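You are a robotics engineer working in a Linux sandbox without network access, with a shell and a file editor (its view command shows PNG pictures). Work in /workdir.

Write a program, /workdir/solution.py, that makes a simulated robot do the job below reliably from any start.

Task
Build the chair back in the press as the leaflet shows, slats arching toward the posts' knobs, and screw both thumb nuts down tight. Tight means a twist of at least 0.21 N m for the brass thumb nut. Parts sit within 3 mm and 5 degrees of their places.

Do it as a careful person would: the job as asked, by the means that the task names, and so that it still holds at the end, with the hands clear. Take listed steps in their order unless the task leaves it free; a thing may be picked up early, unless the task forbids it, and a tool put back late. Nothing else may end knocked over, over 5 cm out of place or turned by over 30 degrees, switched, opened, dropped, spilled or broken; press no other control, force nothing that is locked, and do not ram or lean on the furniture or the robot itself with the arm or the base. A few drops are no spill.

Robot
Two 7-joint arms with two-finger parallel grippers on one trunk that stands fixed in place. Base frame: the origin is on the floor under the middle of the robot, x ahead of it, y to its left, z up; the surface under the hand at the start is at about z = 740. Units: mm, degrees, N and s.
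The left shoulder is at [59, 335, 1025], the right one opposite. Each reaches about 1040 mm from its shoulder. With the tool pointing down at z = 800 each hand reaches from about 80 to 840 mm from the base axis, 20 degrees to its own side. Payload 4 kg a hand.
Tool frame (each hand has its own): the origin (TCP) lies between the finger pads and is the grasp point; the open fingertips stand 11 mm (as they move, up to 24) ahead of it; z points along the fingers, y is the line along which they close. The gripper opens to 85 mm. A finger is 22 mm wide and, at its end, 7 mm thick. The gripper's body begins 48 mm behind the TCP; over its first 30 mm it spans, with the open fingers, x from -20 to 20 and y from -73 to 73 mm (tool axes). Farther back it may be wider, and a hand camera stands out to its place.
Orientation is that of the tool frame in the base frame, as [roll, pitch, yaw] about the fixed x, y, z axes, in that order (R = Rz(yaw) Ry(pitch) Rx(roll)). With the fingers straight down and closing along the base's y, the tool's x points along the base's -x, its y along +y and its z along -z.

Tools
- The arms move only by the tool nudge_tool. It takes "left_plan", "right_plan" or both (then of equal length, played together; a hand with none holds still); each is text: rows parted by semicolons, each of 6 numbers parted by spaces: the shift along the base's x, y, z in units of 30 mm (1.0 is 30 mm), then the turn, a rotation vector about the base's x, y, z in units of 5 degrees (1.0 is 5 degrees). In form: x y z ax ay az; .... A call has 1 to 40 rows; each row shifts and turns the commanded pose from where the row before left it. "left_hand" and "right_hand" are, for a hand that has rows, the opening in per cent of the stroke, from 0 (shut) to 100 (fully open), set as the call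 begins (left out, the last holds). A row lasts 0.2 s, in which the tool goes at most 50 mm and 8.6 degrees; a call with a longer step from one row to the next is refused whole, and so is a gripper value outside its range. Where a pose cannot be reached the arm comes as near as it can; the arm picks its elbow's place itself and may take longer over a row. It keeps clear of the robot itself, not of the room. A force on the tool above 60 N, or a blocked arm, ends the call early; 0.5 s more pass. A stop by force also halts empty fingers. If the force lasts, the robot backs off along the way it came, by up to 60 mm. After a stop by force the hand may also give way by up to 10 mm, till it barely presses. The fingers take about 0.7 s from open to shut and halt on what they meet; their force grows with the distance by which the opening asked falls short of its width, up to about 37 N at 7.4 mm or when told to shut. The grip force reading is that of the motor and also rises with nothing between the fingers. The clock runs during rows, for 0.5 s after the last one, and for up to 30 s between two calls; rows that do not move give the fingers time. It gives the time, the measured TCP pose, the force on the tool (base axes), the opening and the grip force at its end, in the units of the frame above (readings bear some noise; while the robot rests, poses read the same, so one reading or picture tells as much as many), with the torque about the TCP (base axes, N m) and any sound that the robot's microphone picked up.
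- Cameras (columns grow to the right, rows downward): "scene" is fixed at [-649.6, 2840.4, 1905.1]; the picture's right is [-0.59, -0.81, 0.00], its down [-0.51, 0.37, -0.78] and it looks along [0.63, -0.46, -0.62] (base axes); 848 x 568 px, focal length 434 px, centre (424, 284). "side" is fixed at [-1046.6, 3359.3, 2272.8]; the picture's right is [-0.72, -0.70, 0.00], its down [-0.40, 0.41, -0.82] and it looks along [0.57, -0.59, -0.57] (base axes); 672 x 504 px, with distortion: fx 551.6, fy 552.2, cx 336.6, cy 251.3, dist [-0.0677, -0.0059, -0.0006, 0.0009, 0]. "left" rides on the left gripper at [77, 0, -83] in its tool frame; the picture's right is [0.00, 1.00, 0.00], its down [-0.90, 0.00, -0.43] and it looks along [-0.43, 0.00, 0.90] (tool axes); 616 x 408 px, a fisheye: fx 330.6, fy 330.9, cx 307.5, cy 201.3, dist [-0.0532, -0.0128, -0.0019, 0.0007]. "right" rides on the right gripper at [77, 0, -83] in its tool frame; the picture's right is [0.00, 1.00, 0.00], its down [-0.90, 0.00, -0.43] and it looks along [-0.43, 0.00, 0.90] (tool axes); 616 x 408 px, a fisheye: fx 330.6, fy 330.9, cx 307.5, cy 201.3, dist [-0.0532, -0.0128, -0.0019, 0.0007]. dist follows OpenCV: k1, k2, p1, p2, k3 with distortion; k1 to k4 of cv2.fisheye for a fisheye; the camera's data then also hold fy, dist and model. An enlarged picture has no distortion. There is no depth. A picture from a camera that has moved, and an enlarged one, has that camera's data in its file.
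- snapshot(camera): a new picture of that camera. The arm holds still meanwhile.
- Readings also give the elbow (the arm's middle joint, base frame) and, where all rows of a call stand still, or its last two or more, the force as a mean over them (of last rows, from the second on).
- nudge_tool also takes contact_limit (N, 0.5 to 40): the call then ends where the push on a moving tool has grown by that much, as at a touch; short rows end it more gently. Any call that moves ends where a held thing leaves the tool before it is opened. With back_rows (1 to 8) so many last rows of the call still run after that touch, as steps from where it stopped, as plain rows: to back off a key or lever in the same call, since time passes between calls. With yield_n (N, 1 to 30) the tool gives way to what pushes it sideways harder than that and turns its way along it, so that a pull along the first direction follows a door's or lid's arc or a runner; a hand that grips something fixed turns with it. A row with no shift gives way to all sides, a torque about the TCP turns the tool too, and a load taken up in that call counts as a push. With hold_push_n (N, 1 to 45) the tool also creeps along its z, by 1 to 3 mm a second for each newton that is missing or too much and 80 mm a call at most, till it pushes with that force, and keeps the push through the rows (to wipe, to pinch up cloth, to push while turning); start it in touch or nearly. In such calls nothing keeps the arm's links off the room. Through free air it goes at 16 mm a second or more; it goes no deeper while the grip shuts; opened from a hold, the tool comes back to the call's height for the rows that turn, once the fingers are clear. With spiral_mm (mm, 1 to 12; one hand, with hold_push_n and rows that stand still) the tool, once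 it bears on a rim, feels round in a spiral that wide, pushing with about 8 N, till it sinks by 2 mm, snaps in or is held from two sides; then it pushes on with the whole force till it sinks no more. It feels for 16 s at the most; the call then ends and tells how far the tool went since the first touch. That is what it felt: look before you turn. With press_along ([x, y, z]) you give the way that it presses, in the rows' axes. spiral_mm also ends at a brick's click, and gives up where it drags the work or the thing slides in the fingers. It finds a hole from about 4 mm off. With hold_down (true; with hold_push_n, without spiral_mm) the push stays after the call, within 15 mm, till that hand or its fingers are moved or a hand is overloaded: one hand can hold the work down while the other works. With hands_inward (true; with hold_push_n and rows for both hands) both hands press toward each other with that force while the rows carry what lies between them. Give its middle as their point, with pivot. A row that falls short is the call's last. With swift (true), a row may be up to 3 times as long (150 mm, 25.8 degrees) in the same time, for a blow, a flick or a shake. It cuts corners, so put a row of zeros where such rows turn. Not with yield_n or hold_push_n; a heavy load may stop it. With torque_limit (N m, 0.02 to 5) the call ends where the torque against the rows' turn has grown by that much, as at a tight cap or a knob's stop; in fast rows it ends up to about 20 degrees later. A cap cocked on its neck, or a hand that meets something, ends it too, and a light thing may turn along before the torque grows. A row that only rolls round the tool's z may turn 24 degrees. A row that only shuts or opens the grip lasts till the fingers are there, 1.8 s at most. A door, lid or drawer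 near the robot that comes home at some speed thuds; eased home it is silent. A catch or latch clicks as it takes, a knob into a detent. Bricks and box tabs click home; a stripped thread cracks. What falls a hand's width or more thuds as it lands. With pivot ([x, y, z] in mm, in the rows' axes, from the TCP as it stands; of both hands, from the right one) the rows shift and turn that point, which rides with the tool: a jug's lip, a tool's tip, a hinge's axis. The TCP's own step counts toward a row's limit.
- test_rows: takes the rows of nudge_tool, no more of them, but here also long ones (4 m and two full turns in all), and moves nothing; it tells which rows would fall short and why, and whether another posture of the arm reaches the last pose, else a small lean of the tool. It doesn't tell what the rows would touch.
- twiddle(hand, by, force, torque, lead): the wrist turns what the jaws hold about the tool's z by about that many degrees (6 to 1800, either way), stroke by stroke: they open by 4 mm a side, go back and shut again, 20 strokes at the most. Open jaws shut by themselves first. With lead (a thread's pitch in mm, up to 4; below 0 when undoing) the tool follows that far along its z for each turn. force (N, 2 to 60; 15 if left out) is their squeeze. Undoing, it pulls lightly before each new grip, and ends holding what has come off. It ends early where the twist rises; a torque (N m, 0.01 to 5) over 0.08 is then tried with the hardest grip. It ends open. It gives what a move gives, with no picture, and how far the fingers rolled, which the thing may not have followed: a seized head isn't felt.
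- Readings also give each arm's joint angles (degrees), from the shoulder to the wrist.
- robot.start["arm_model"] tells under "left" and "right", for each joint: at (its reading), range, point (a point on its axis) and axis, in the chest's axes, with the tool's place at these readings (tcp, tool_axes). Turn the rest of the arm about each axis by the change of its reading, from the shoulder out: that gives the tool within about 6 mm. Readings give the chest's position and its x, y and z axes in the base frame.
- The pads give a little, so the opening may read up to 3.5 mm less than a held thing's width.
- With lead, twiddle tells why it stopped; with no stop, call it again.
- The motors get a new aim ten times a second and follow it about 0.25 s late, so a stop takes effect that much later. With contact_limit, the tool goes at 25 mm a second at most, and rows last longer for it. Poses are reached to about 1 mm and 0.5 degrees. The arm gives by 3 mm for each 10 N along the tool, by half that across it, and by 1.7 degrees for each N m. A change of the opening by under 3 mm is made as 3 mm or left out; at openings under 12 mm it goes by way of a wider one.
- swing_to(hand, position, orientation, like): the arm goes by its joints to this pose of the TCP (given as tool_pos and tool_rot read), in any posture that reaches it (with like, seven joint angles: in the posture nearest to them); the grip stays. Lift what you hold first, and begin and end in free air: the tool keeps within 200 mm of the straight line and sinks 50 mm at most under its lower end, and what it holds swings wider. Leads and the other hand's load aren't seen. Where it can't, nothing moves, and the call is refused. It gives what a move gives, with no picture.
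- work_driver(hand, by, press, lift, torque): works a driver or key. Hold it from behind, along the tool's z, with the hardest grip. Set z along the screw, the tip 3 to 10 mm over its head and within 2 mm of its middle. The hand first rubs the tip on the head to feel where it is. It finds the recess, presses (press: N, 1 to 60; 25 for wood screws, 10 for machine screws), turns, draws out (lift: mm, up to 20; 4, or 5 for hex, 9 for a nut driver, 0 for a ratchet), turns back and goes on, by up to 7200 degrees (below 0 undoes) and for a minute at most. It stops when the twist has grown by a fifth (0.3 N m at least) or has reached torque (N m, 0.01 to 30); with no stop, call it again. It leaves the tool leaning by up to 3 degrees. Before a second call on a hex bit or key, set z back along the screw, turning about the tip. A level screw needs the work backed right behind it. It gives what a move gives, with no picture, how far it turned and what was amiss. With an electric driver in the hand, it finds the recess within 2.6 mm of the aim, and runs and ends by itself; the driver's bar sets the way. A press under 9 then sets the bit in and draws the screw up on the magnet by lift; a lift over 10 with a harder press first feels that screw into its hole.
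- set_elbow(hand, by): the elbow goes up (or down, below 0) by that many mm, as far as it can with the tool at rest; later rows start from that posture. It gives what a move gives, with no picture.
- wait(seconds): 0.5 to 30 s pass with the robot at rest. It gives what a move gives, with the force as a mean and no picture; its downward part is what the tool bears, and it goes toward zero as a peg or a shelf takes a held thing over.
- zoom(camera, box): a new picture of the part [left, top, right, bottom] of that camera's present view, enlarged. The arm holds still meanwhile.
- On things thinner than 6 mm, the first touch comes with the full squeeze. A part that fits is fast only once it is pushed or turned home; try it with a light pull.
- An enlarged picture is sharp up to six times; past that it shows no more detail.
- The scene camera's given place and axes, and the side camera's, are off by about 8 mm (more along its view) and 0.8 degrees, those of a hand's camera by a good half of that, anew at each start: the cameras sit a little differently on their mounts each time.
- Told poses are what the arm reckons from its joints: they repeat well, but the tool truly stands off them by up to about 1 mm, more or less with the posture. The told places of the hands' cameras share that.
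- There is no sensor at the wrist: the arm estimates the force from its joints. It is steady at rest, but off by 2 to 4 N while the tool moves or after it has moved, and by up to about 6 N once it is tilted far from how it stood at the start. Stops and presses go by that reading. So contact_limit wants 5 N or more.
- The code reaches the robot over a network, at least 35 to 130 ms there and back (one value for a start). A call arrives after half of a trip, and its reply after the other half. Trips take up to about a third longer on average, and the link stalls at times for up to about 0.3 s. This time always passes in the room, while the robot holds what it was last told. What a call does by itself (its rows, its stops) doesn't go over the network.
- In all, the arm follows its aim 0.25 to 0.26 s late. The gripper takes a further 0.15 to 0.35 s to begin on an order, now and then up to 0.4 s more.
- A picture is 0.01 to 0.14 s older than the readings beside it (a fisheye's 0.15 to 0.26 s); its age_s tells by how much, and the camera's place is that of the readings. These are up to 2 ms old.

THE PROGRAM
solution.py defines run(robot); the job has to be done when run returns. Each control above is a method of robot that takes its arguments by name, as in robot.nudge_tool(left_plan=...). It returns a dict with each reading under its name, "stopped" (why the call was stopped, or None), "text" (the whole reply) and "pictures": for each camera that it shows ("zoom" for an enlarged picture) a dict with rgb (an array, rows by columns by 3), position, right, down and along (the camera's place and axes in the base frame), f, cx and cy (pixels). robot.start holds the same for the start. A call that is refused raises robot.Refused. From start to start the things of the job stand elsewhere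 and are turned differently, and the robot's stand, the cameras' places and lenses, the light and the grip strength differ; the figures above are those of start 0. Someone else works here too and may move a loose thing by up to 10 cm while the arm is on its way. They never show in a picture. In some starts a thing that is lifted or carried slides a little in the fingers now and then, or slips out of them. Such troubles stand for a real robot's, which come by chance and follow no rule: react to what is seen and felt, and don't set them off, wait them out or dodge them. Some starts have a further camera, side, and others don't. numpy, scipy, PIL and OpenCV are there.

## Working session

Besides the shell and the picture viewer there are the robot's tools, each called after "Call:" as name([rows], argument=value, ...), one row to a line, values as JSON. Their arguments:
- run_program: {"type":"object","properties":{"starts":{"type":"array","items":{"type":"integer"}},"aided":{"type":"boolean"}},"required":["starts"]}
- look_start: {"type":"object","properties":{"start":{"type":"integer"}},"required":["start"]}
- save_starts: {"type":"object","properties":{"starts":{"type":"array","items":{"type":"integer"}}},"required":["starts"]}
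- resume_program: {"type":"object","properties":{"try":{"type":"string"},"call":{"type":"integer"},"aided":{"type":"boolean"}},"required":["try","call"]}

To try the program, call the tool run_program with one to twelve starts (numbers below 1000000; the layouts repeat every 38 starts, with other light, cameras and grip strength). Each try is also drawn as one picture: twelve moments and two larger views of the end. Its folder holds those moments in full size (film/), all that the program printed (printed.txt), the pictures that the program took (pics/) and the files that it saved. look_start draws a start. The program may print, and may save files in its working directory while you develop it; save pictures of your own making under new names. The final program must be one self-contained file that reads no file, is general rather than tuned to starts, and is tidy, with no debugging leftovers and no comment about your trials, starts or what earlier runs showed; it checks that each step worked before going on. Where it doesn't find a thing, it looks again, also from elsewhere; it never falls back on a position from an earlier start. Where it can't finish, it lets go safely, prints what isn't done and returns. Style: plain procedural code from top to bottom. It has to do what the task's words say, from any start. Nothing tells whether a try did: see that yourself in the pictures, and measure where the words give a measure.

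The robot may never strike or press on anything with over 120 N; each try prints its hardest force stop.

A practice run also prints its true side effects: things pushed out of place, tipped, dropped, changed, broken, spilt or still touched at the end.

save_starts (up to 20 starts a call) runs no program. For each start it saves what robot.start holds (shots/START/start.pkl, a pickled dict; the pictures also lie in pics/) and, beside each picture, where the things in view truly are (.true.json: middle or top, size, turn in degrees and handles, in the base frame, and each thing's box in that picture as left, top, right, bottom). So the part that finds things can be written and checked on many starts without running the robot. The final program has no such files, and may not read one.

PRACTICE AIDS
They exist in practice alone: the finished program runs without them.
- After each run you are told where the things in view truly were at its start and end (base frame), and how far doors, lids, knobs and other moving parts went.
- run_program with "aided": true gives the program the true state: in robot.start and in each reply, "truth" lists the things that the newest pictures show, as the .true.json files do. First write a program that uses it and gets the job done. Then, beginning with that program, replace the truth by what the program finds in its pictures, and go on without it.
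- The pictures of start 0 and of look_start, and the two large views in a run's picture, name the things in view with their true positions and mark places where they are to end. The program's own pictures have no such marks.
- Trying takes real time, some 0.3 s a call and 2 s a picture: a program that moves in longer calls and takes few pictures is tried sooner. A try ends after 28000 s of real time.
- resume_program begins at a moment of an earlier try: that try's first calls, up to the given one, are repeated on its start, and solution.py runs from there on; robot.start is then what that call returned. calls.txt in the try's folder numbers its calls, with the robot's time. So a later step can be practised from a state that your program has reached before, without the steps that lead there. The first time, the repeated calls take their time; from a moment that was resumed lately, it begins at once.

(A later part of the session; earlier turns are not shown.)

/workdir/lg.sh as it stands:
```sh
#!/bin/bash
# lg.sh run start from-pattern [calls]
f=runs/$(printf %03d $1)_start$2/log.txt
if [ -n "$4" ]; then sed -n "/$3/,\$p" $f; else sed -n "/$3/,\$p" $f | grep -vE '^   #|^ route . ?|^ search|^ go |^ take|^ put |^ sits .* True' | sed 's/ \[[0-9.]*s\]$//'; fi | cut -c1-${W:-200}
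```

```bash
cd /workdir && W=190 ./lg.sh 36 71 '=== 8 built' | head -120
```

```text
=== 8 built, at call 328 clock 446 real 715 missing []
 sits saddle 0 False [-159.  -488.6 -182.    -0.    -0.  -112. ]
 choose_grasp saddle 0 right cost 3.6 w28/44/44 pick (546.9 -443.0 777.7 y-112.1 t30.0) place (696.5 39.3 959.7 y-0.1 t30.0)
 choose_grasp saddle 1 right cost 4.2 w28/44/44 pick (467.3 -477.5 777.7 y-64.9 t30.0) place (696.5 39.3 959.7 y-0.1 t30.0)
  fit136 still_there saddle 0 r sure 0.86 ev 46 moved [ 1.5  0.   0.   0.   0.  -0.1] -> (545.8 -449.3 752.0 y-22.2 t0.0) true saddle d[ 0.8 -0.3  0. ] y158.0 t0
  fit137 bearings  r sure 0.69 ev 21 moved [ 0.7 -0.4  0.1  0.   0.   0.1] -> (704.0 38.8 922.1 y0.1 t0.0) 
  fit138 measure_hold saddle 0 r sure 0.68 ev 34 moved [ 2.9 -0.   0.5 -0.  -4.3  0. ] -> (674.3 39.4 977.2 y-90.4 t4.5) true saddle d[ 1.3 -0.6  1.2] y-90.0 t1
  fit139 measure_hold saddle 0 r sure 0.70 ev 40 moved [ 1.2  0.1 -1.9  0.1  7.4  0. ] -> (672.6 39.5 974.8 y-90.4 t7.2) true saddle d[-0.4 -0.5 -1.2] y-90.0 t1
  fit140 measure_hold saddle 0 r sure 0.69 ev 44 moved [-0.6 -0.  -0.3  0.   0.1 -0.1] -> (703.7 39.4 934.7 y-90.2 t0.3) true saddle d[ 0.7 -0.6  0.7] y-90.0 t4
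  fit141 measure_hold saddle 0 r sure 0.69 ev 44 moved [-0.6 -0.  -0.4  0.   0.  -0.1] -> (703.7 39.4 934.6 y-90.2 t0.4) true saddle d[ 0.7 -0.6  0.6] y-90.0 t4
  fit142 look_for saddle 0 r sure 0.87 ev 45 moved [-0.4 -0.1 -1.1 -0.   0.8 -0.3] -> (703.6 39.2 933.0 y-90.3 t0.8) true saddle d[ 0.6  0.2 -1. ] y-90.0 t0
  fit143 look_for saddle 0 r sure 0.87 ev 45 moved [-0.4 -0.1 -1.3  0.   0.6 -0.3] -> (703.6 39.2 932.8 y-90.3 t0.6) true saddle d[ 0.6  0.2 -1.2] y-90.0 t0
=== 9 built, at call 351 clock 484 real 759 missing []
 sits saddle 1 False [-232.6 -277.9 -182.     0.     0.   -64.8]
 choose_grasp saddle 1 right cost 1.8 w28/44/44 pick (469.2 -481.6 778.8 y-64.9 t10.0) place (700.5 -205.7 960.8 y-0.1 t10.0)
  fit144 still_there saddle 1 r sure 0.70 ev 49 moved [ 1.5 -0.5  0.   0.   0.   0.5] -> (471.7 -484.2 752.0 y25.5 t0.0) true saddle d[ 1.7 -1.2  0. ] y25.0 t0
  !! take raised Trouble('could not get hold of the saddle')
  !! build raised Trouble('could not get hold of the saddle')
=== 9 built, at call 361 clock 500 real 772 missing ['rest', 'saddle 1', 'nut 0']
 look_at right True cost 0.1
 spot rest 0.86(657 -470 -89) 0.57(657 -500 -89)
  fit145 recognise rest r sure 0.66 ev 145 moved [-0.9 -0.7  0.   0.   0.   1.4] -> (657.0 -471.0 740.0 y-88.6 t0.0) true rest d[ 1. -1. -7.] y-89.0 t0
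 spot saddle 0.87(562 -460 19) 0.54(657 -427 -89)
  fit146 recognise saddle 1 r sure 0.77 ev 42 moved [-1.6  0.6  0.   0.   0.  -2. ] -> (561.3 -459.7 752.0 y18.0 t0.0) true saddle d[ 0.3 -0.7  0. ] y18.0 t0
 spot nut 0.84(455 -332 -89) 0.54(735 -385 -89)
  fit147 recognise nut 0 r sure 0.78 ev 70 moved [-0.1 -0.8  0.   0.   0.  -8.3] -> (455.3 -333.7 747.5 y-98.3 t0.0) true nut d[ 1.3 -0.7  0.5] y51.0 t0
 sits saddle 1 False [-141.4 -254.  -182.     0.     0.   -71.9]
 choose_grasp saddle 1 right cost 1.2 w28/44/44 pick (559.9 -455.4 778.4 y-72.0 t20.0) place (698.2 -205.7 960.4 y-0.1 t20.0)
  fit148 still_there saddle 1 r sure 0.83 ev 42 moved [ 0.4  0.5  0.   0.   0.  -0.1] -> (561.7 -459.2 752.0 y17.9 t0.0) true saddle d[ 0.7 -0.2  0. ] y18.0 t0
  fit149 bearings  r sure 0.58 ev 21 moved [ 0.9 -0.   0.1  0.   0.   0. ] -> (703.6 -205.8 922.1 y0.0 t0.0) 
  fit150 measure_hold saddle 1 r sure 0.68 ev 44 moved [ 1.2  0.2 -0.1  0.1  1.2  0. ] -> (703.8 -205.7 977.0 y-90.0 t1.3) true saddle d[ 0.8 -0.7  0. ] y90.0 t0
  fit151 measure_hold saddle 1 r sure 0.68 ev 44 moved [ 1.2  0.2 -0.   0.1  1.6  0.1] -> (703.8 -205.7 977.0 y-90.0 t1.7) true saddle d[ 0.8 -0.7  0. ] y90.0 t0
  fit152 measure_hold saddle 1 r sure 0.75 ev 60 moved [-0.4  0.2 -0.4  0.1 -2.2  0.1] -> (703.9 -205.4 933.6 y-89.9 t2.3) true saddle d[ 0.9 -0.4 -0.4] y90.0 t1
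  fit153 measure_hold saddle 1 r sure 0.69 ev 38 moved [ 0.2 -0.   0.7  0.   7.8  0. ] -> (704.4 -205.7 934.8 y-90.0 t7.7) true saddle d[ 1.4 -0.7  0.8] y90.0 t1
  fit154 look_for saddle 1 r sure 0.84 ev 44 moved [ 0.1  0.1  0.2 -0.1  0.1 -0.1] -> (703.7 -205.7 934.3 y-90.2 t0.1) true saddle d[ 1.7 -0.7  0.3] y90.0 t0
  fit155 look_for saddle 1 r sure 0.84 ev 44 moved [ 0.1  0.1  0.3 -0.1  0.1 -0.1] -> (703.7 -205.7 934.3 y-90.2 t0.1) true saddle d[ 1.7 -0.7  0.3] y90.0 t0
=== 10 built, at call 386 clock 529 real 821 missing []
 look_at left True cost 0.2
  fit156 look_for post 1 l sure 0.74 ev 156 moved [-1.2  0.8  0.7 -0.   0.4 -0.1] -> (701.8 -96.9 782.7 y-90.2 t0.4) true post d[-1.2  0.1  0.7] y-90.0 t0
  fit157 look_for post 1 l sure 0.74 ev 156 moved [-1.2  0.8  0.7 -0.   0.4 -0.1] -> (701.8 -96.9 782.7 y-90.2 t0.4) true post d[-1.2  0.1  0.7] y-90.0 t0
  fit158 look_for rung 2 l sure 0.51 ev 49 moved [-0.9  0.6 -0.   0.1  0.1  0.1] -> (702.2 -50.1 851.0 y-45.0 t0.1) true rung d[-0.8 -0.1 -0. ] y-104.0 t0
  fit159 look_for rung 2 l sure 0.51 ev 49 moved [-0.9  0.6 -0.1  0.1  0.1  0.1] -> (702.2 -50.1 850.9 y-45.0 t0.1) true rung d[-0.8 -0.1 -0.1] y-104.0 t0
  fit160 look_for rung 1 l sure 0.51 ev 62 moved [-0.8  0.7  0.3  0.   0.1 -0.1] -> (702.5 9.9 851.3 y-45.2 t0.1) true rung d[-0.5 -0.1  0.3] y-103.0 t0
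  fit161 look_for rung 1 l sure 0.51 ev 63 moved [-0.9  0.7  1.2  0.   0.1 -0.1] -> (702.4 9.9 852.2 y-45.2 t0.1) true rung d[-0.6 -0.1  1.2] y-103.0 t0
  fit162 look_for rung 0 l sure 0.51 ev 59 moved [-1.3  0.7  0.2 -0.   0.1 -0.1] -> (702.1 69.9 851.2 y-30.3 t0.1) true rung d[-0.9 -0.1  0.2] y-90.0 t0
  fit163 look_for rung 0 l sure 0.51 ev 59 moved [-1.4  0.7  1.3  0.   0.1 -0.1] -> (702.0 70.0 852.3 y-30.2 t0.1) true rung d[-1.  -0.   1.3] y-90.0 t0
  fit164 look_for slat 0 l sure 0.61 ev 62 moved [ 0.3  0.6 -0.2  0.5  0.6 -0. ] -> (703.0 -235.4 850.8 y-90.1 t0.8) true slat d[-0.  -0.7 -0.3] y-90.0 t0
  fit165 look_for slat 0 l sure 0.61 ev 63 moved [ 0.4  0.6 -0.3  0.5  0.6 -0. ] -> (703.0 -235.5 850.7 y-90.2 t0.8) true slat d[ 0.  -0.8 -0.3] y-90.0 t0
  fit166 look_for slat 1 l sure 0.64 ev 63 moved [-0.1  0.9 -0.2  0.6  0.8 -0. ] -> (702.7 -175.1 850.8 y-90.2 t1.0) true slat d[-0.3 -0.4 -0.3] y-90.0 t0
  fit167 look_for slat 1 l sure 0.64 ev 63 moved [-0.   0.9 -0.3  0.6  0.8 -0.1] -> (702.8 -175.2 850.7 y-90.2 t1.0) true slat d[-0.2 -0.5 -0.3] y-90.0 t0
  fit168 look_for slat 2 l sure 0.67 ev 62 moved [-0.6  1.2  0.1  0.4  0.7 -0.1] -> (702.4 -114.9 851.1 y-90.2 t0.8) true slat d[-0.6 -0.2  0. ] y-90.0 t0
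  fit169 look_for slat 2 l sure 0.67 ev 62 moved [-0.6  1.2  0.1  0.4  0.7 -0. ] -> (702.4 -114.9 851.1 y-90.2 t0.8) true slat d[-0.6 -0.2  0. ] y-90.0 t0
  fit170 look_for post 0 l sure 0.68 ev 87 moved [-1.6  0.6  0.5  0.1  0.1  0.1] -> (701.4 -97.2 920.5 y-90.0 t179.9) true post d[-0.6 -0.2  0.5] y-90.0 t180
  fit171 look_for post 0 l sure 0.69 ev 88 moved [-1.6  0.6  0.5  0.1  0.1  0.1] -> (701.4 -97.2 920.5 y-90.0 t179.9) true post d[-0.6 -0.2  0.5] y-90.0 t180
  fit172 look_for saddle 0 l sure 0.83 ev 62 moved [ 0.5  0.4 -0.1  0.3  0.1 -0.2] -> (703.8 39.7 933.9 y-90.3 t0.3) true saddle d[ 1.8  0.7 -0.1] y-90.0 t0
  fit173 look_for saddle 0 l sure 0.83 ev 62 moved [ 0.5  0.4 -0.2  0.3  0.1 -0.2] -> (703.8 39.7 933.8 y-90.3 t0.3) true saddle d[ 1.8  0.7 -0.2] y-90.0 t0
  fit174 look_for saddle 1 l sure 0.82 ev 67 moved [ 1.5 -0.9 -0.9  0.5  0.2 -0.1] -> (704.2 -206.7 933.1 y-90.2 t0.6) true saddle d[ 2.2 -1.7 -0.9] y90.0 t0
  fit175 look_for saddle 1 l sure 0.82 ev 68 moved [ 1.6 -1.  -1.   0.5  0.2 -0.1] -> (704.3 -206.8 933.0 y-90.2 t0.6) true saddle d[ 2.3 -1.8 -1. ] y90.0 t0
 audit 
 sits bar False [ -79.8  -31.1 -206.     0.     0.    -2.9]
 choose_grasp bar right cost 5.0 w30/46/46 pick (622.5 -134.5 765.6 y86.9 t50.0) place (703.0 -103.4 971.6 y89.9 t50.0)
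 look_at left True cost 0.0
  fit176 still_there bar l sure 0.61 ev 76 moved [-1.5  2.   0.   0.   0.   0. ] -> (621.8 -119.8 750.0 y86.9 t0.0) true bar d[-2.2  2.2  0. ] y-93.0 t0
  fit177 still_there bar rr sure 0.50 ev 89 moved [ 2.2 -0.1  0.   0.   0.   0. ] -> (624.0 -120.0 750.0 y87.0 t0.0) true bar d[-0.  2.  0.] y-93.0 t0
  !! go raised Trouble('stopped (right hand): the held thing left the tool; the commanded pose is now the measured one')
  !! put raised Trouble('stopped (right hand): the held thing left the tool; the commanded pose is now the measured one')
  !! build raised Trouble('stopped (right hand): the held thing left the tool; the commanded pose is now the measured one')
 free_hand 
=== 10 built, at call 415 clock 569 real 880 missing ['bar']
 look_at right True cost 0.0
  fit178 look_for bar rr sure 0.11 ev -59 moved [-1.5  0.1 -1.8 -0.  -0.  -0. ] -> (537.0 -148.2 892.2 y85.7 t4.4) true bar d[  5.    4.8 142.2] y-95.0 t0
  fit179 look_for bar rr sure 0.12 ev -54 moved [-3.6  1.9 -7.9  0.2 -0.   0. ] -> (534.9 -146.4 886.1 y85.7 t4.2) true bar d[  2.9   6.6 136.1] y-95.0 t0
 spot bar 0.71(531 -150 85) 0.54(533 -113 85) 0.50(531 -178 84) 0.47(673 -145 89)
  fit180 glimpse bar r sure 0.75 ev 117 moved [ 0.5 -3.6  0.   0.   0.  -0.4] -> (531.5 -154.4 750.0 y84.6 t0.0) true bar d[-0.5 -1.4  0. ] y-95.0 t0
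  fit181 glimpse bar r sure 0.11 ev 83 moved [ 2.   1.3  0.   0.   0.  -0.4] -> (535.6 -112.0 750.0 y84.6 t0.0) true bar d[ 3.6 41.   0. ] y-95.0 t0
  fit182 glimpse bar r sure 0.23 ev 97 moved [-1.6  1.3  0.   0.   0.   0.6] -> (529.5 -177.0 750.0 y84.6 t0.0) true bar d[ -2.5 -24.    0. ] y-95.0 t0
  fit183 glimpse bar r sure 0.22 ev -32 moved [3.4 4.2 0.  0.  0.  0.8] -> (677.0 -141.6 750.0 y89.8 t0.0) true bar d[145.   11.4   0. ] y-95.0 t0
 look_at right True cost 0.7
 look_at right True cost 0.6
  fit184 examine bar rrr sure 0.33 ev 130 moved [  3.2   0.3 -17.2   0.   -1.   -0. ] -> (532.0 -154.4 747.6 y84.6 t1.0) true bar d[-0.  -1.4 -2.4] y-95.0 t0
  fit185 examine bar rrr sure 0.51 ev 155 moved [ 0.2  1.3  0.2 -0.1 -0.2  0. ] -> (532.2 -153.0 747.8 y84.6 t1.3) true bar d[ 0.2 -0.  -2.2] y-95.0 t0
 examine (531.5 -154.4 750.0 y84.6 t0.0)
 hunt (531.5 -154.4 750.0 y84.6 t0.0)
 look_at left True cost 0.0
  fit186 look_for post 1 l sure 0.66 ev 139 moved [-1.7  0.9  0.9 -0.2  0.6 -0.3] -> (701.2 -96.9 782.9 y-90.5 t0.6) true post d[-1.8  0.1  0.9] y-90.0 t0
  fit187 look_for post 1 l sure 0.66 ev 139 moved [-1.8  0.9  0.9 -0.2  0.6 -0.3] -> (701.2 -96.9 782.9 y-90.5 t0.6) true post d[-1.8  0.1  0.9] y-90.0 t0
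  fit188 look_for rung 2 l sure 0.51 ev 53 moved [-1.   0.7 -0.2  0.1  0.1 -0.2] -> (702.1 -50.1 850.8 y-45.4 t0.1) true rung d[-0.9 -0.1 -0.2] y-104.0 t0
  fit189 look_for rung 2 l sure 0.51 ev 51 moved [-1.   0.8  0.  -0.2  0.1 -0.2] -> (702.1 -50.0 851.0 y-45.3 t0.2) true rung d[-0.9  0.   0. ] y-104.0 t0
  fit190 look_for rung 1 l sure 0.52 ev 62 moved [-1.1  0.7  0.3  0.1  0.1  0.3] -> (702.1 10.0 851.3 y-44.9 t0.1) true rung d[-0.9 -0.   0.3] y-103.0 t0
  fit191 look_for rung 1 l sure 0.52 ev 63 moved [-1.3  0.7  1.4  0.1  0.1  0.2] -> (702.0 10.0 852.4 y-44.9 t0.2) true rung d[-1.  -0.   1.4] y-103.0 t0
  fit192 look_for rung 0 l sure 0.52 ev 64 moved [-0.6  0.8  0.   0.1  0.   0. ] -> (702.8 70.1 851.0 y-30.1 t0.1) true rung d[-0.2  0.1  0. ] y-90.0 t0
  fit193 look_for rung 0 l sure 0.52 ev 64 moved [-0.6  0.8  0.   0.1  0.   0. ] -> (702.8 70.1 851.0 y-30.1 t0.1) true rung d[-0.2  0.1  0. ] y-90.0 t0
  fit194 look_for slat 0 l sure 0.64 ev 64 moved [-0.1  0.8 -0.   0.7  0.9 -0.1] -> (702.6 -235.3 851.0 y-90.2 t1.1) true slat d[-0.5 -0.6 -0.1] y-90.0 t0
  fit195 look_for slat 0 l sure 0.64 ev 64 moved [-0.1  0.8 -0.1  0.7  0.9 -0.1] -> (702.6 -235.3 850.9 y-90.2 t1.1) true slat d[-0.4 -0.6 -0.1] y-90.0 t0
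  fit196 look_for slat 1 l sure 0.66 ev 61 moved [-0.7  1.   0.5  0.4  0.7 -0.5] -> (702.1 -175.1 851.5 y-90.6 t0.8) true slat d[-1.  -0.4  0.4] y-90.0 t0
  fit197 look_for slat 1 l sure 0.66 ev 61 moved [-0.8  1.   0.6  0.4  0.7 -0.4] -> (702.0 -175.0 851.6 y-90.6 t0.8) true slat d[-1.1 -0.3  0.5] y-90.0 t0
  fit198 look_for slat 2 l sure 0.68 ev 61 moved [-1.2  1.4  0.4  0.5  1.1  0.2] -> (701.8 -114.7 851.4 y-90.0 t1.2) true slat d[-1.2  0.   0.4] y-90.0 t0
  fit199 look_for slat 2 l sure 0.68 ev 61 moved [-1.2  1.4  0.5  0.4  1.1  0.2] -> (701.7 -114.7 851.5 y-89.9 t1.2) true slat d[-1.3  0.   0.5] y-90.0 t0
  fit200 look_for post 0 ll sure 0.70 ev 113 moved [-1.9  0.5  0.7  0.1  0.1  0.1] -> (701.1 -97.3 920.7 y-90.1 t179.9) true post d[-0.9 -0.3  0.7] y-90.0 t180
  fit201 look_for post 0 ll sure 0.69 ev 113 moved [-1.9  0.5  0.7  0.1  0.1  0.1] -> (701.1 -97.3 920.7 y-90.1 t179.9) true post d[-0.9 -0.3  0.7] y-90.0 t180
  fit202 look_for saddle 0 l sure 0.78 ev 59 moved [ 0.8  0.7 -0.2 -0.5  0.  -0.3] -> (704.1 39.9 933.8 y-90.4 t0.5) true saddle d[ 2.1  0.9 -0.2] y-90.0 t0
  fit203 look_for saddle 0 l sure 0.78 ev 59 moved [ 0.8  0.7 -0.2 -0.5  0.  -0.3] -> (704.1 39.9 933.8 y-90.4 t0.5) true saddle d[ 2.1  0.9 -0.2] y-90.0 t0
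  fit204 look_for saddle 1 l sure 0.76 ev 36 moved [-0.  -0.4 -0.4  0.5  0.2 -0.1] -> (702.7 -206.1 933.6 y-90.3 t0.5) true saddle d[ 0.7 -1.1 -0.4] y90.0 t0
  fit205 look_for saddle 1 l sure 0.76 ev 36 moved [ 0.1 -0.4 -0.5  0.5  0.1 -0.1] -> (702.8 -206.2 933.5 y-90.2 t0.5) true saddle d[ 0.8 -1.2 -0.5] y90.0 t0
 audit 
 sits bar False [-171.5  -63.7 -206.     0.     0.    -5.3]
 choose_grasp bar right cost 5.0 w30/46/46 pick (532.5 -144.2 767.2 y-95.4 t40.0) place (703.0 -101.0 973.2 y89.9 t40.0)
 look_at left True cost 0.1
  fit206 still_there bar l sure 0.73 ev 61 moved [-2.1  3.5  0.   0.   0.   0.1] -> (529.5 -150.9 750.0 y84.7 t0.0) true bar d[-2.5  2.1  0. ] y-95.0 t0
  fit207 still_there bar rr sure 0.50 ev 75 moved [ 4.  -0.4  0.   0.   0.   0.1] -> (533.5 -151.3 750.0 y84.7 t0.0) true bar d[1.5 1.7 0. ] y-95.0 t0
 look_at left True cost 0.2
  fit208 bearings  rr sure 0.48 ev 4 moved [-0.  0.  0.  0.  0.  0.] -> (703.0 -90.7 946.0 y0.0 t0.0) 
  fit209 bearings  l sure 0.52 ev 59 moved [ 0.9  2.9 -0.4  0.   0.  -0.2] -> (690.6 172.2 945.6 y-0.2 t0.0) 
  fit210 measure_hold bar rrl sure 0.49 ev 42 moved [-0.2  0.8  0.1  0.1  0.1 -0.1] -> (735.3 -89.9 1029.1 y89.8 t0.3) true bar d[ 0.3 -1.9  0.1] y90.0 t0
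  fit211 measure_hold bar rrl sure 0.49 ev 42 moved [-0.2  0.8  0.1  0.   0.1 -0.1] -> (735.2 -89.9 1029.1 y89.8 t0.3) true bar d[ 0.2 -1.9  0.1] y90.0 t0
  fit212 measure_hold bar rrl sure 0.54 ev 67 moved [-0.3  1.2  0.2 -0.3  0.1  0.1] -> (703.0 -90.6 954.8 y90.0 t0.8) true bar d[ 0.  -1.6  0.8] y90.0 t1
  fit213 measure_hold bar rrl sure 0.55 ev 67 moved [-0.3  1.2  0.3 -0.3  0.1  0.1] -> (703.0 -90.6 954.8 y90.0 t0.8) true bar d[ 0.  -1.6  0.8] y90.0 t1
  fit214 look_for bar rrl sure 0.41 ev 43 moved [ 0.1 -1.6 -2.7 -0.3 -0.  -0. ] -> (703.1 -92.4 953.3 y89.8 t0.3) true bar d[ 0.1 -2.4  1.3] y90.0 t2
  fit215 look_for bar rrl sure 0.51 ev 70 moved [ -0.5  -1.5 -10.9  -0.4   0.   -0. ] -> (702.5 -92.3 945.1 y89.8 t0.4) true bar d[-0.5 -2.3 -6.9] y90.0 t2
 sits bar False [ -0.5  -1.5 -10.9  -0.4   0.   -0. ]
```

```bash
cd /workdir && W=230 ./lg.sh 36 71 'fit207 ' 1 | grep -v 'look_for \(rung\|slat\|post\)' | head -70
```

```text
  fit207 still_there bar rr sure 0.50 ev 75 moved [ 4.  -0.4  0.   0.   0.   0.1] -> (533.5 -151.3 750.0 y84.7 t0.0) true bar d[1.5 1.7 0. ] y-95.0 t0 [0.1s]
   #462 627s nudge r [537.3, -112.0, 801.9] [179.9, -39.9, -95.3] F [1.1, 0.9, 0.5] T [0.26, 0.16, -0.23] w 46.4 J [61, 74, 60, 58, -22, 88, -112]  
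   #463 630s nudge r [534.6, -141.5, 767.1] [179.8, -39.9, -95.3] F [0.4, 2.1, 0.2] T [0.02, 0.13, -0.19] w 46.4 J [61, 76, 59, 65, -23, 81, -111] {'contact_limit': 10} 
   #464 632s nudge r [534.7, -141.1, 767.4] [179.8, -39.9, -95.2] F [0.3, 1.2, 0.4] T [0.14, 0.08, -0.29] w 29.9 J [61, 76, 59, 65, -23, 81, -111] {'right_hand': 0.0} 
   #465 633s nudge r [534.6, -140.8, 817.6] [179.9, -39.8, -95.3] F [1.5, 1.2, -1.9] T [0.21, 0.15, -0.36] w 29.9 J [62, 72, 62, 65, -21, 84, -108]  
 take  [34.4s]
 route right 3 [0.5s]
   #466 640s swing r [472.2, -82.5, 1115.1] [-178.8, 12.1, 13.2] F [0.3, 1.8, -2.6] T [-0.05, 0.06, 0.05] w 29.9 J [41, 34, 31, 50, -19, 110, -5]  
   #467 646s swing r [617.0, -112.2, 1115.9] [177.8, -39.6, 90.5] F [1.0, 1.4, -3.2] T [-0.2, 0.11, 0.22] w 29.9 J [1, 33, -1, 60, -38, 83, 90]  heard: thud
   #468 648s swing r [735.3, -101.3, 1046.1] [179.5, -40.0, 90.3] F [0.3, 2.9, -2.2] T [-0.51, -0.1, 0.23] w 29.9 J [2, 59, -1, 22, -38, 94, 82]  
   #469 649s nudge r [735.5, -101.1, 1046.3] [-179.9, -40.2, 89.9] F [0.5, 2.6, -2.0] T [-0.38, 0.0, 0.2] w 29.9 J [2, 60, -1, 20, -38, 95, 82]  
 go right [21.4s]
 route left 1 [0.0s]
   #470 651s swing l [457.3, 188.9, 1068.7] [-156.4, -16.7, -79.8] F [2.7, 1.5, -0.9] T [-0.29, 0.34, -0.09] w 85.3 J [-15, -2, -30, 111, -7, 42, 64]  
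   #471 652s nudge l [457.6, 189.1, 1068.4] [-156.5, -16.8, -79.7] F [2.9, 1.6, -1.0] T [-0.29, 0.34, -0.1] w 85.3 J [-15, -2, -30, 111, -7, 42, 64]  
 look_at left True cost 0.2 [4.0s]
  fit208 bearings  rr sure 0.48 ev 4 moved [-0.  0.  0.  0.  0.  0.] -> (703.0 -90.7 946.0 y0.0 t0.0)  [0.1s]
  fit209 bearings  l sure 0.52 ev 59 moved [ 0.9  2.9 -0.4  0.   0.  -0.2] -> (690.6 172.2 945.6 y-0.2 t0.0)  [0.1s]
  fit210 measure_hold bar rrl sure 0.49 ev 42 moved [-0.2  0.8  0.1  0.1  0.1 -0.1] -> (735.3 -89.9 1029.1 y89.8 t0.3) true bar d[ 0.3 -1.9  0.1] y90.0 t0 [0.1s]
  fit211 measure_hold bar rrl sure 0.49 ev 42 moved [-0.2  0.8  0.1  0.   0.1 -0.1] -> (735.2 -89.9 1029.1 y89.8 t0.3) true bar d[ 0.2 -1.9  0.1] y90.0 t0 [0.1s]
   #475 654s nudge r [703.0, -101.6, 1021.0] [-179.9, -40.2, 89.9] F [0.1, 1.3, -3.7] T [-0.15, -0.13, 0.2] w 29.9 J [1, 51, -2, 43, -38, 83, 90]  
   #476 655s nudge r [703.3, -101.9, 1021.1] [179.5, -39.9, 90.3] F [-0.2, 1.5, -3.5] T [-0.17, -0.1, 0.1] w 29.9 J [1, 51, -2, 43, -38, 83, 90]  
   #477 656s nudge r [703.3, -101.8, 1020.9] [179.5, -39.9, 90.3] F [-0.3, 1.4, -3.4] T [-0.16, -0.1, 0.1] w 29.9 J [1, 51, -2, 43, -38, 83, 90]  
   #478 664s nudge r [703.7, -102.5, 995.2] [-179.9, -39.8, 89.9] F [0.9, -0.4, -1.6] T [-0.3, 0.01, 0.32] w 29.9 J [1, 52, -3, 46, -37, 80, 92] {'contact_limit': 9} 
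   #479 666s nudge r [703.5, -102.7, 971.7] [180.0, -39.5, 90.0] F [1.7, -0.6, 0.5] T [-0.68, 0.08, 0.41] w 29.9 J [1, 53, -3, 49, -37, 78, 94] {'contact_limit': 9} 
  fit212 measure_hold bar rrl sure 0.54 ev 67 moved [-0.3  1.2  0.2 -0.3  0.1  0.1] -> (703.0 -90.6 954.8 y90.0 t0.8) true bar d[ 0.  -1.6  0.8] y90.0 t1 [0.1s]
  fit213 measure_hold bar rrl sure 0.55 ev 67 moved [-0.3  1.2  0.3 -0.3  0.1  0.1] -> (703.0 -90.6 954.8 y90.0 t0.8) true bar d[ 0.  -1.6  0.8] y90.0 t1 [0.1s]
 sits bar True [ 0.   0.1 -1.2 -0.7  0.2  0.2] [0.0s]
   #483 668s nudge r [703.5, -102.6, 971.6] [-179.9, -39.4, 90.0] F [0.2, 3.3, -1.2] T [-0.28, 0.01, 0.05] w 46.8 J [1, 53, -3, 48, -37, 78, 94] {'right_hand': 54.12} 
   #484 670s nudge r [703.0, -147.3, 1024.2] [179.8, -39.8, 90.1] F [0.3, 2.2, -0.9] T [-0.14, -0.01, 0.16] w 46.8 J [-2, 51, -3, 43, -37, 86, 93]  
  fit214 look_for bar rrl sure 0.41 ev 43 moved [ 0.1 -1.6 -2.7 -0.3 -0.  -0. ] -> (703.1 -92.4 953.3 y89.8 t0.3) true bar d[ 0.1 -2.4  1.3] y90.0 t2 [0.1s]
  fit215 look_for bar rrl sure 0.51 ev 70 moved [ -0.5  -1.5 -10.9  -0.4   0.   -0. ] -> (702.5 -92.3 945.1 y89.8 t0.4) true bar d[-0.5 -2.3 -6.9] y90.0 t2 [0.1s]
 sits bar False [ -0.5  -1.5 -10.9  -0.4   0.   -0. ] [0.0s]
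 put  [64.7s]
=== 10 built, at call 487 clock 670 real 1043 missing ['bar']
 route left 1 [0.0s]
   #488 674s swing l [299.1, 495.5, 1221.3] [179.7, -24.9, 35.1] F [1.7, 2.0, -1.1] T [-0.06, 0.08, -0.1] w 85.3 J [-34, -19, 0, 94, 0, 80, 0]  
   #489 675s nudge l [299.2, 495.5, 1221.3] [179.8, -24.9, 35.0] F [1.8, 1.9, -0.9] T [-0.05, 0.09, -0.08] w 85.3 J [-34, -19, 0, 94, 0, 80, 0]  
 route right 1 [0.0s]
   #490 677s swing r [643.1, -144.0, 1082.2] [169.4, -30.3, 95.6] F [1.3, 2.8, -1.0] T [-0.36, 0.12, 0.04] w 46.8 J [2, 33, -1, 62, -30, 75, 95]  
   #491 678s nudge r [643.3, -144.0, 1081.9] [169.5, -30.3, 95.6] F [1.3, 3.0, -1.3] T [-0.35, 0.13, 0.04] w 46.8 J [1, 33, -1, 62, -30, 75, 95]  
   #492 679s nudge r [643.3, -144.0, 1081.9] [169.5, -30.3, 95.6] F [1.2, 3.0, -1.2] T [-0.36, 0.12, 0.03] w 85.3 J [1, 33, -1, 62, -30, 75, 95] {'right_hand': 100.0} 
 look_at right True cost 0.3 [2.5s]
  fit216 look_for bar rr sure 0.29 ev -12 moved [-0.1 -0.  -0.6 -0.1 -0.   0.3] -> (702.9 -90.8 955.4 y90.2 t0.1) true bar d[-0.1 -0.8  3.4] y90.0 t2 [0.1s]
  fit217 look_for bar rr sure 0.38 ev 2 moved [ -3.9   0.  -13.6  -0.   -0.2   0.1] -> (699.1 -90.8 942.4 y90.0 t0.2) true bar d[-3.9 -0.8 -9.6] y90.0 t2 [0.1s]
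 spot bar 0.51(673 -93 -89) 0.46(673 -155 -89) 0.44(703 -95 87) 0.44(673 -25 -89) [0.2s]
  fit218 glimpse bar rr sure 0.33 ev 54 moved [ 5.8 -5.2  0.   0.   0.  -0.2] -> (678.8 -98.4 750.0 y-90.2 t0.0)  [0.1s]
  fit219 glimpse bar rr sure 0.19 ev 44 moved [ 5.7  1.1  0.   0.   0.  -0.2] -> (678.7 -154.7 750.0 y-90.2 t0.0)  [0.1s]
  fit220 glimpse bar rr sure 0.27 ev -19 moved [ 5.2 -2.7  0.   0.   0.   2.2] -> (708.2 -98.5 750.0 y89.2 t0.0)  [0.1s]
  fit221 glimpse bar rr sure 0.12 ev 24 moved [ 5.9 -0.9  0.   0.   0.  -0.2] -> (678.9 -26.7 750.0 y-90.2 t0.0)  [0.1s]
 route right 1 [0.0s]
   #504 684s swing r [581.8, -101.5, 968.9] [177.0, 15.4, 180.0] F [1.2, 2.2, -1.2] T [-0.28, 0.05, -0.22] w 85.3 J [12, 30, -21, 84, 19, 52, 141]  
   #505 685s nudge r [581.9, -101.7, 969.0] [176.9, 15.4, 179.9] F [1.4, 2.0, -1.3] T [-0.26, 0.07, -0.22] w 85.3 J [12, 30, -21, 84, 19, 52, 141]  
 look_at right True cost 0.7 [3.6s]
 route right 1 [0.0s]
   #506 688s swing r [600.7, 33.5, 936.7] [-162.9, 24.9, 174.8] F [1.5, 2.1, 0.5] T [-0.14, 0.24, -0.36] w 85.3 J [42, 52, -13, 54, 41, 79, 110]  
   #507 688s nudge r [600.6, 33.3, 936.8] [-162.8, 25.0, 174.7] F [1.7, 2.0, 0.4] T [-0.06, 0.25, -0.43] w 85.3 J [42, 51, -13, 54, 41, 79, 110]  
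 look_at right True cost 0.2 [2.7s]
  fit222 examine bar rrrr sure 0.24 ev 32 moved [  1.6   0.9 -15.   -0.6  -5.4  -0.4] -> (678.8 -98.4 749.9 y-90.6 t5.4)  [0.1s]
  fit223 examine bar rrrr sure 0.18 ev 34 moved [-0.  -0.   0.2  0.3 -0.3  0.2] -> (678.8 -98.4 750.1 y-90.4 t5.7)  [0.1s]
 examine none [9.2s]
 route right 1 [0.0s]
   #510 692s swing r [574.1, -97.2, 978.3] [-162.7, 34.8, -169.1] F [1.4, 3.3, -2.2] T [-0.22, 0.12, -0.51] w 85.3 J [20, 29, -30, 98, 63, 55, 101]  
   #511 692s nudge r [574.1, -97.1, 978.2] [-162.7, 34.8, -169.2] F [1.2, 3.1, -2.0] T [-0.2, 0.12, -0.5] w 85.3 J [20, 29, -30, 98, 63, 55, 101]  
 look_at right True cost 0.5 [2.5s]
  fit224 examine bar rrrr sure 0.24 ev 25 moved [  1.7  -1.3 -16.    0.7  -5.8   0.5] -> (678.8 -154.8 748.9 y-89.6 t5.9)  [0.1s]
  fit225 examine bar rrrr sure 0.18 ev 39 moved [-0.1 -1.3  0.1 -0.2 -0.2 -0.2] -> (678.8 -156.0 749.0 y-89.8 t6.0)  [0.1s]
 examine none [5.5s]
 route right 1 [0.0s]
   #514 694s swing r [566.6, -2.3, 983.5] [174.0, 30.7, 169.5] F [1.5, 2.3, -1.2] T [-0.31, 0.03, -0.36] w 85.3 J [19, 33, -37, 89, 55, 53, 91]  
```

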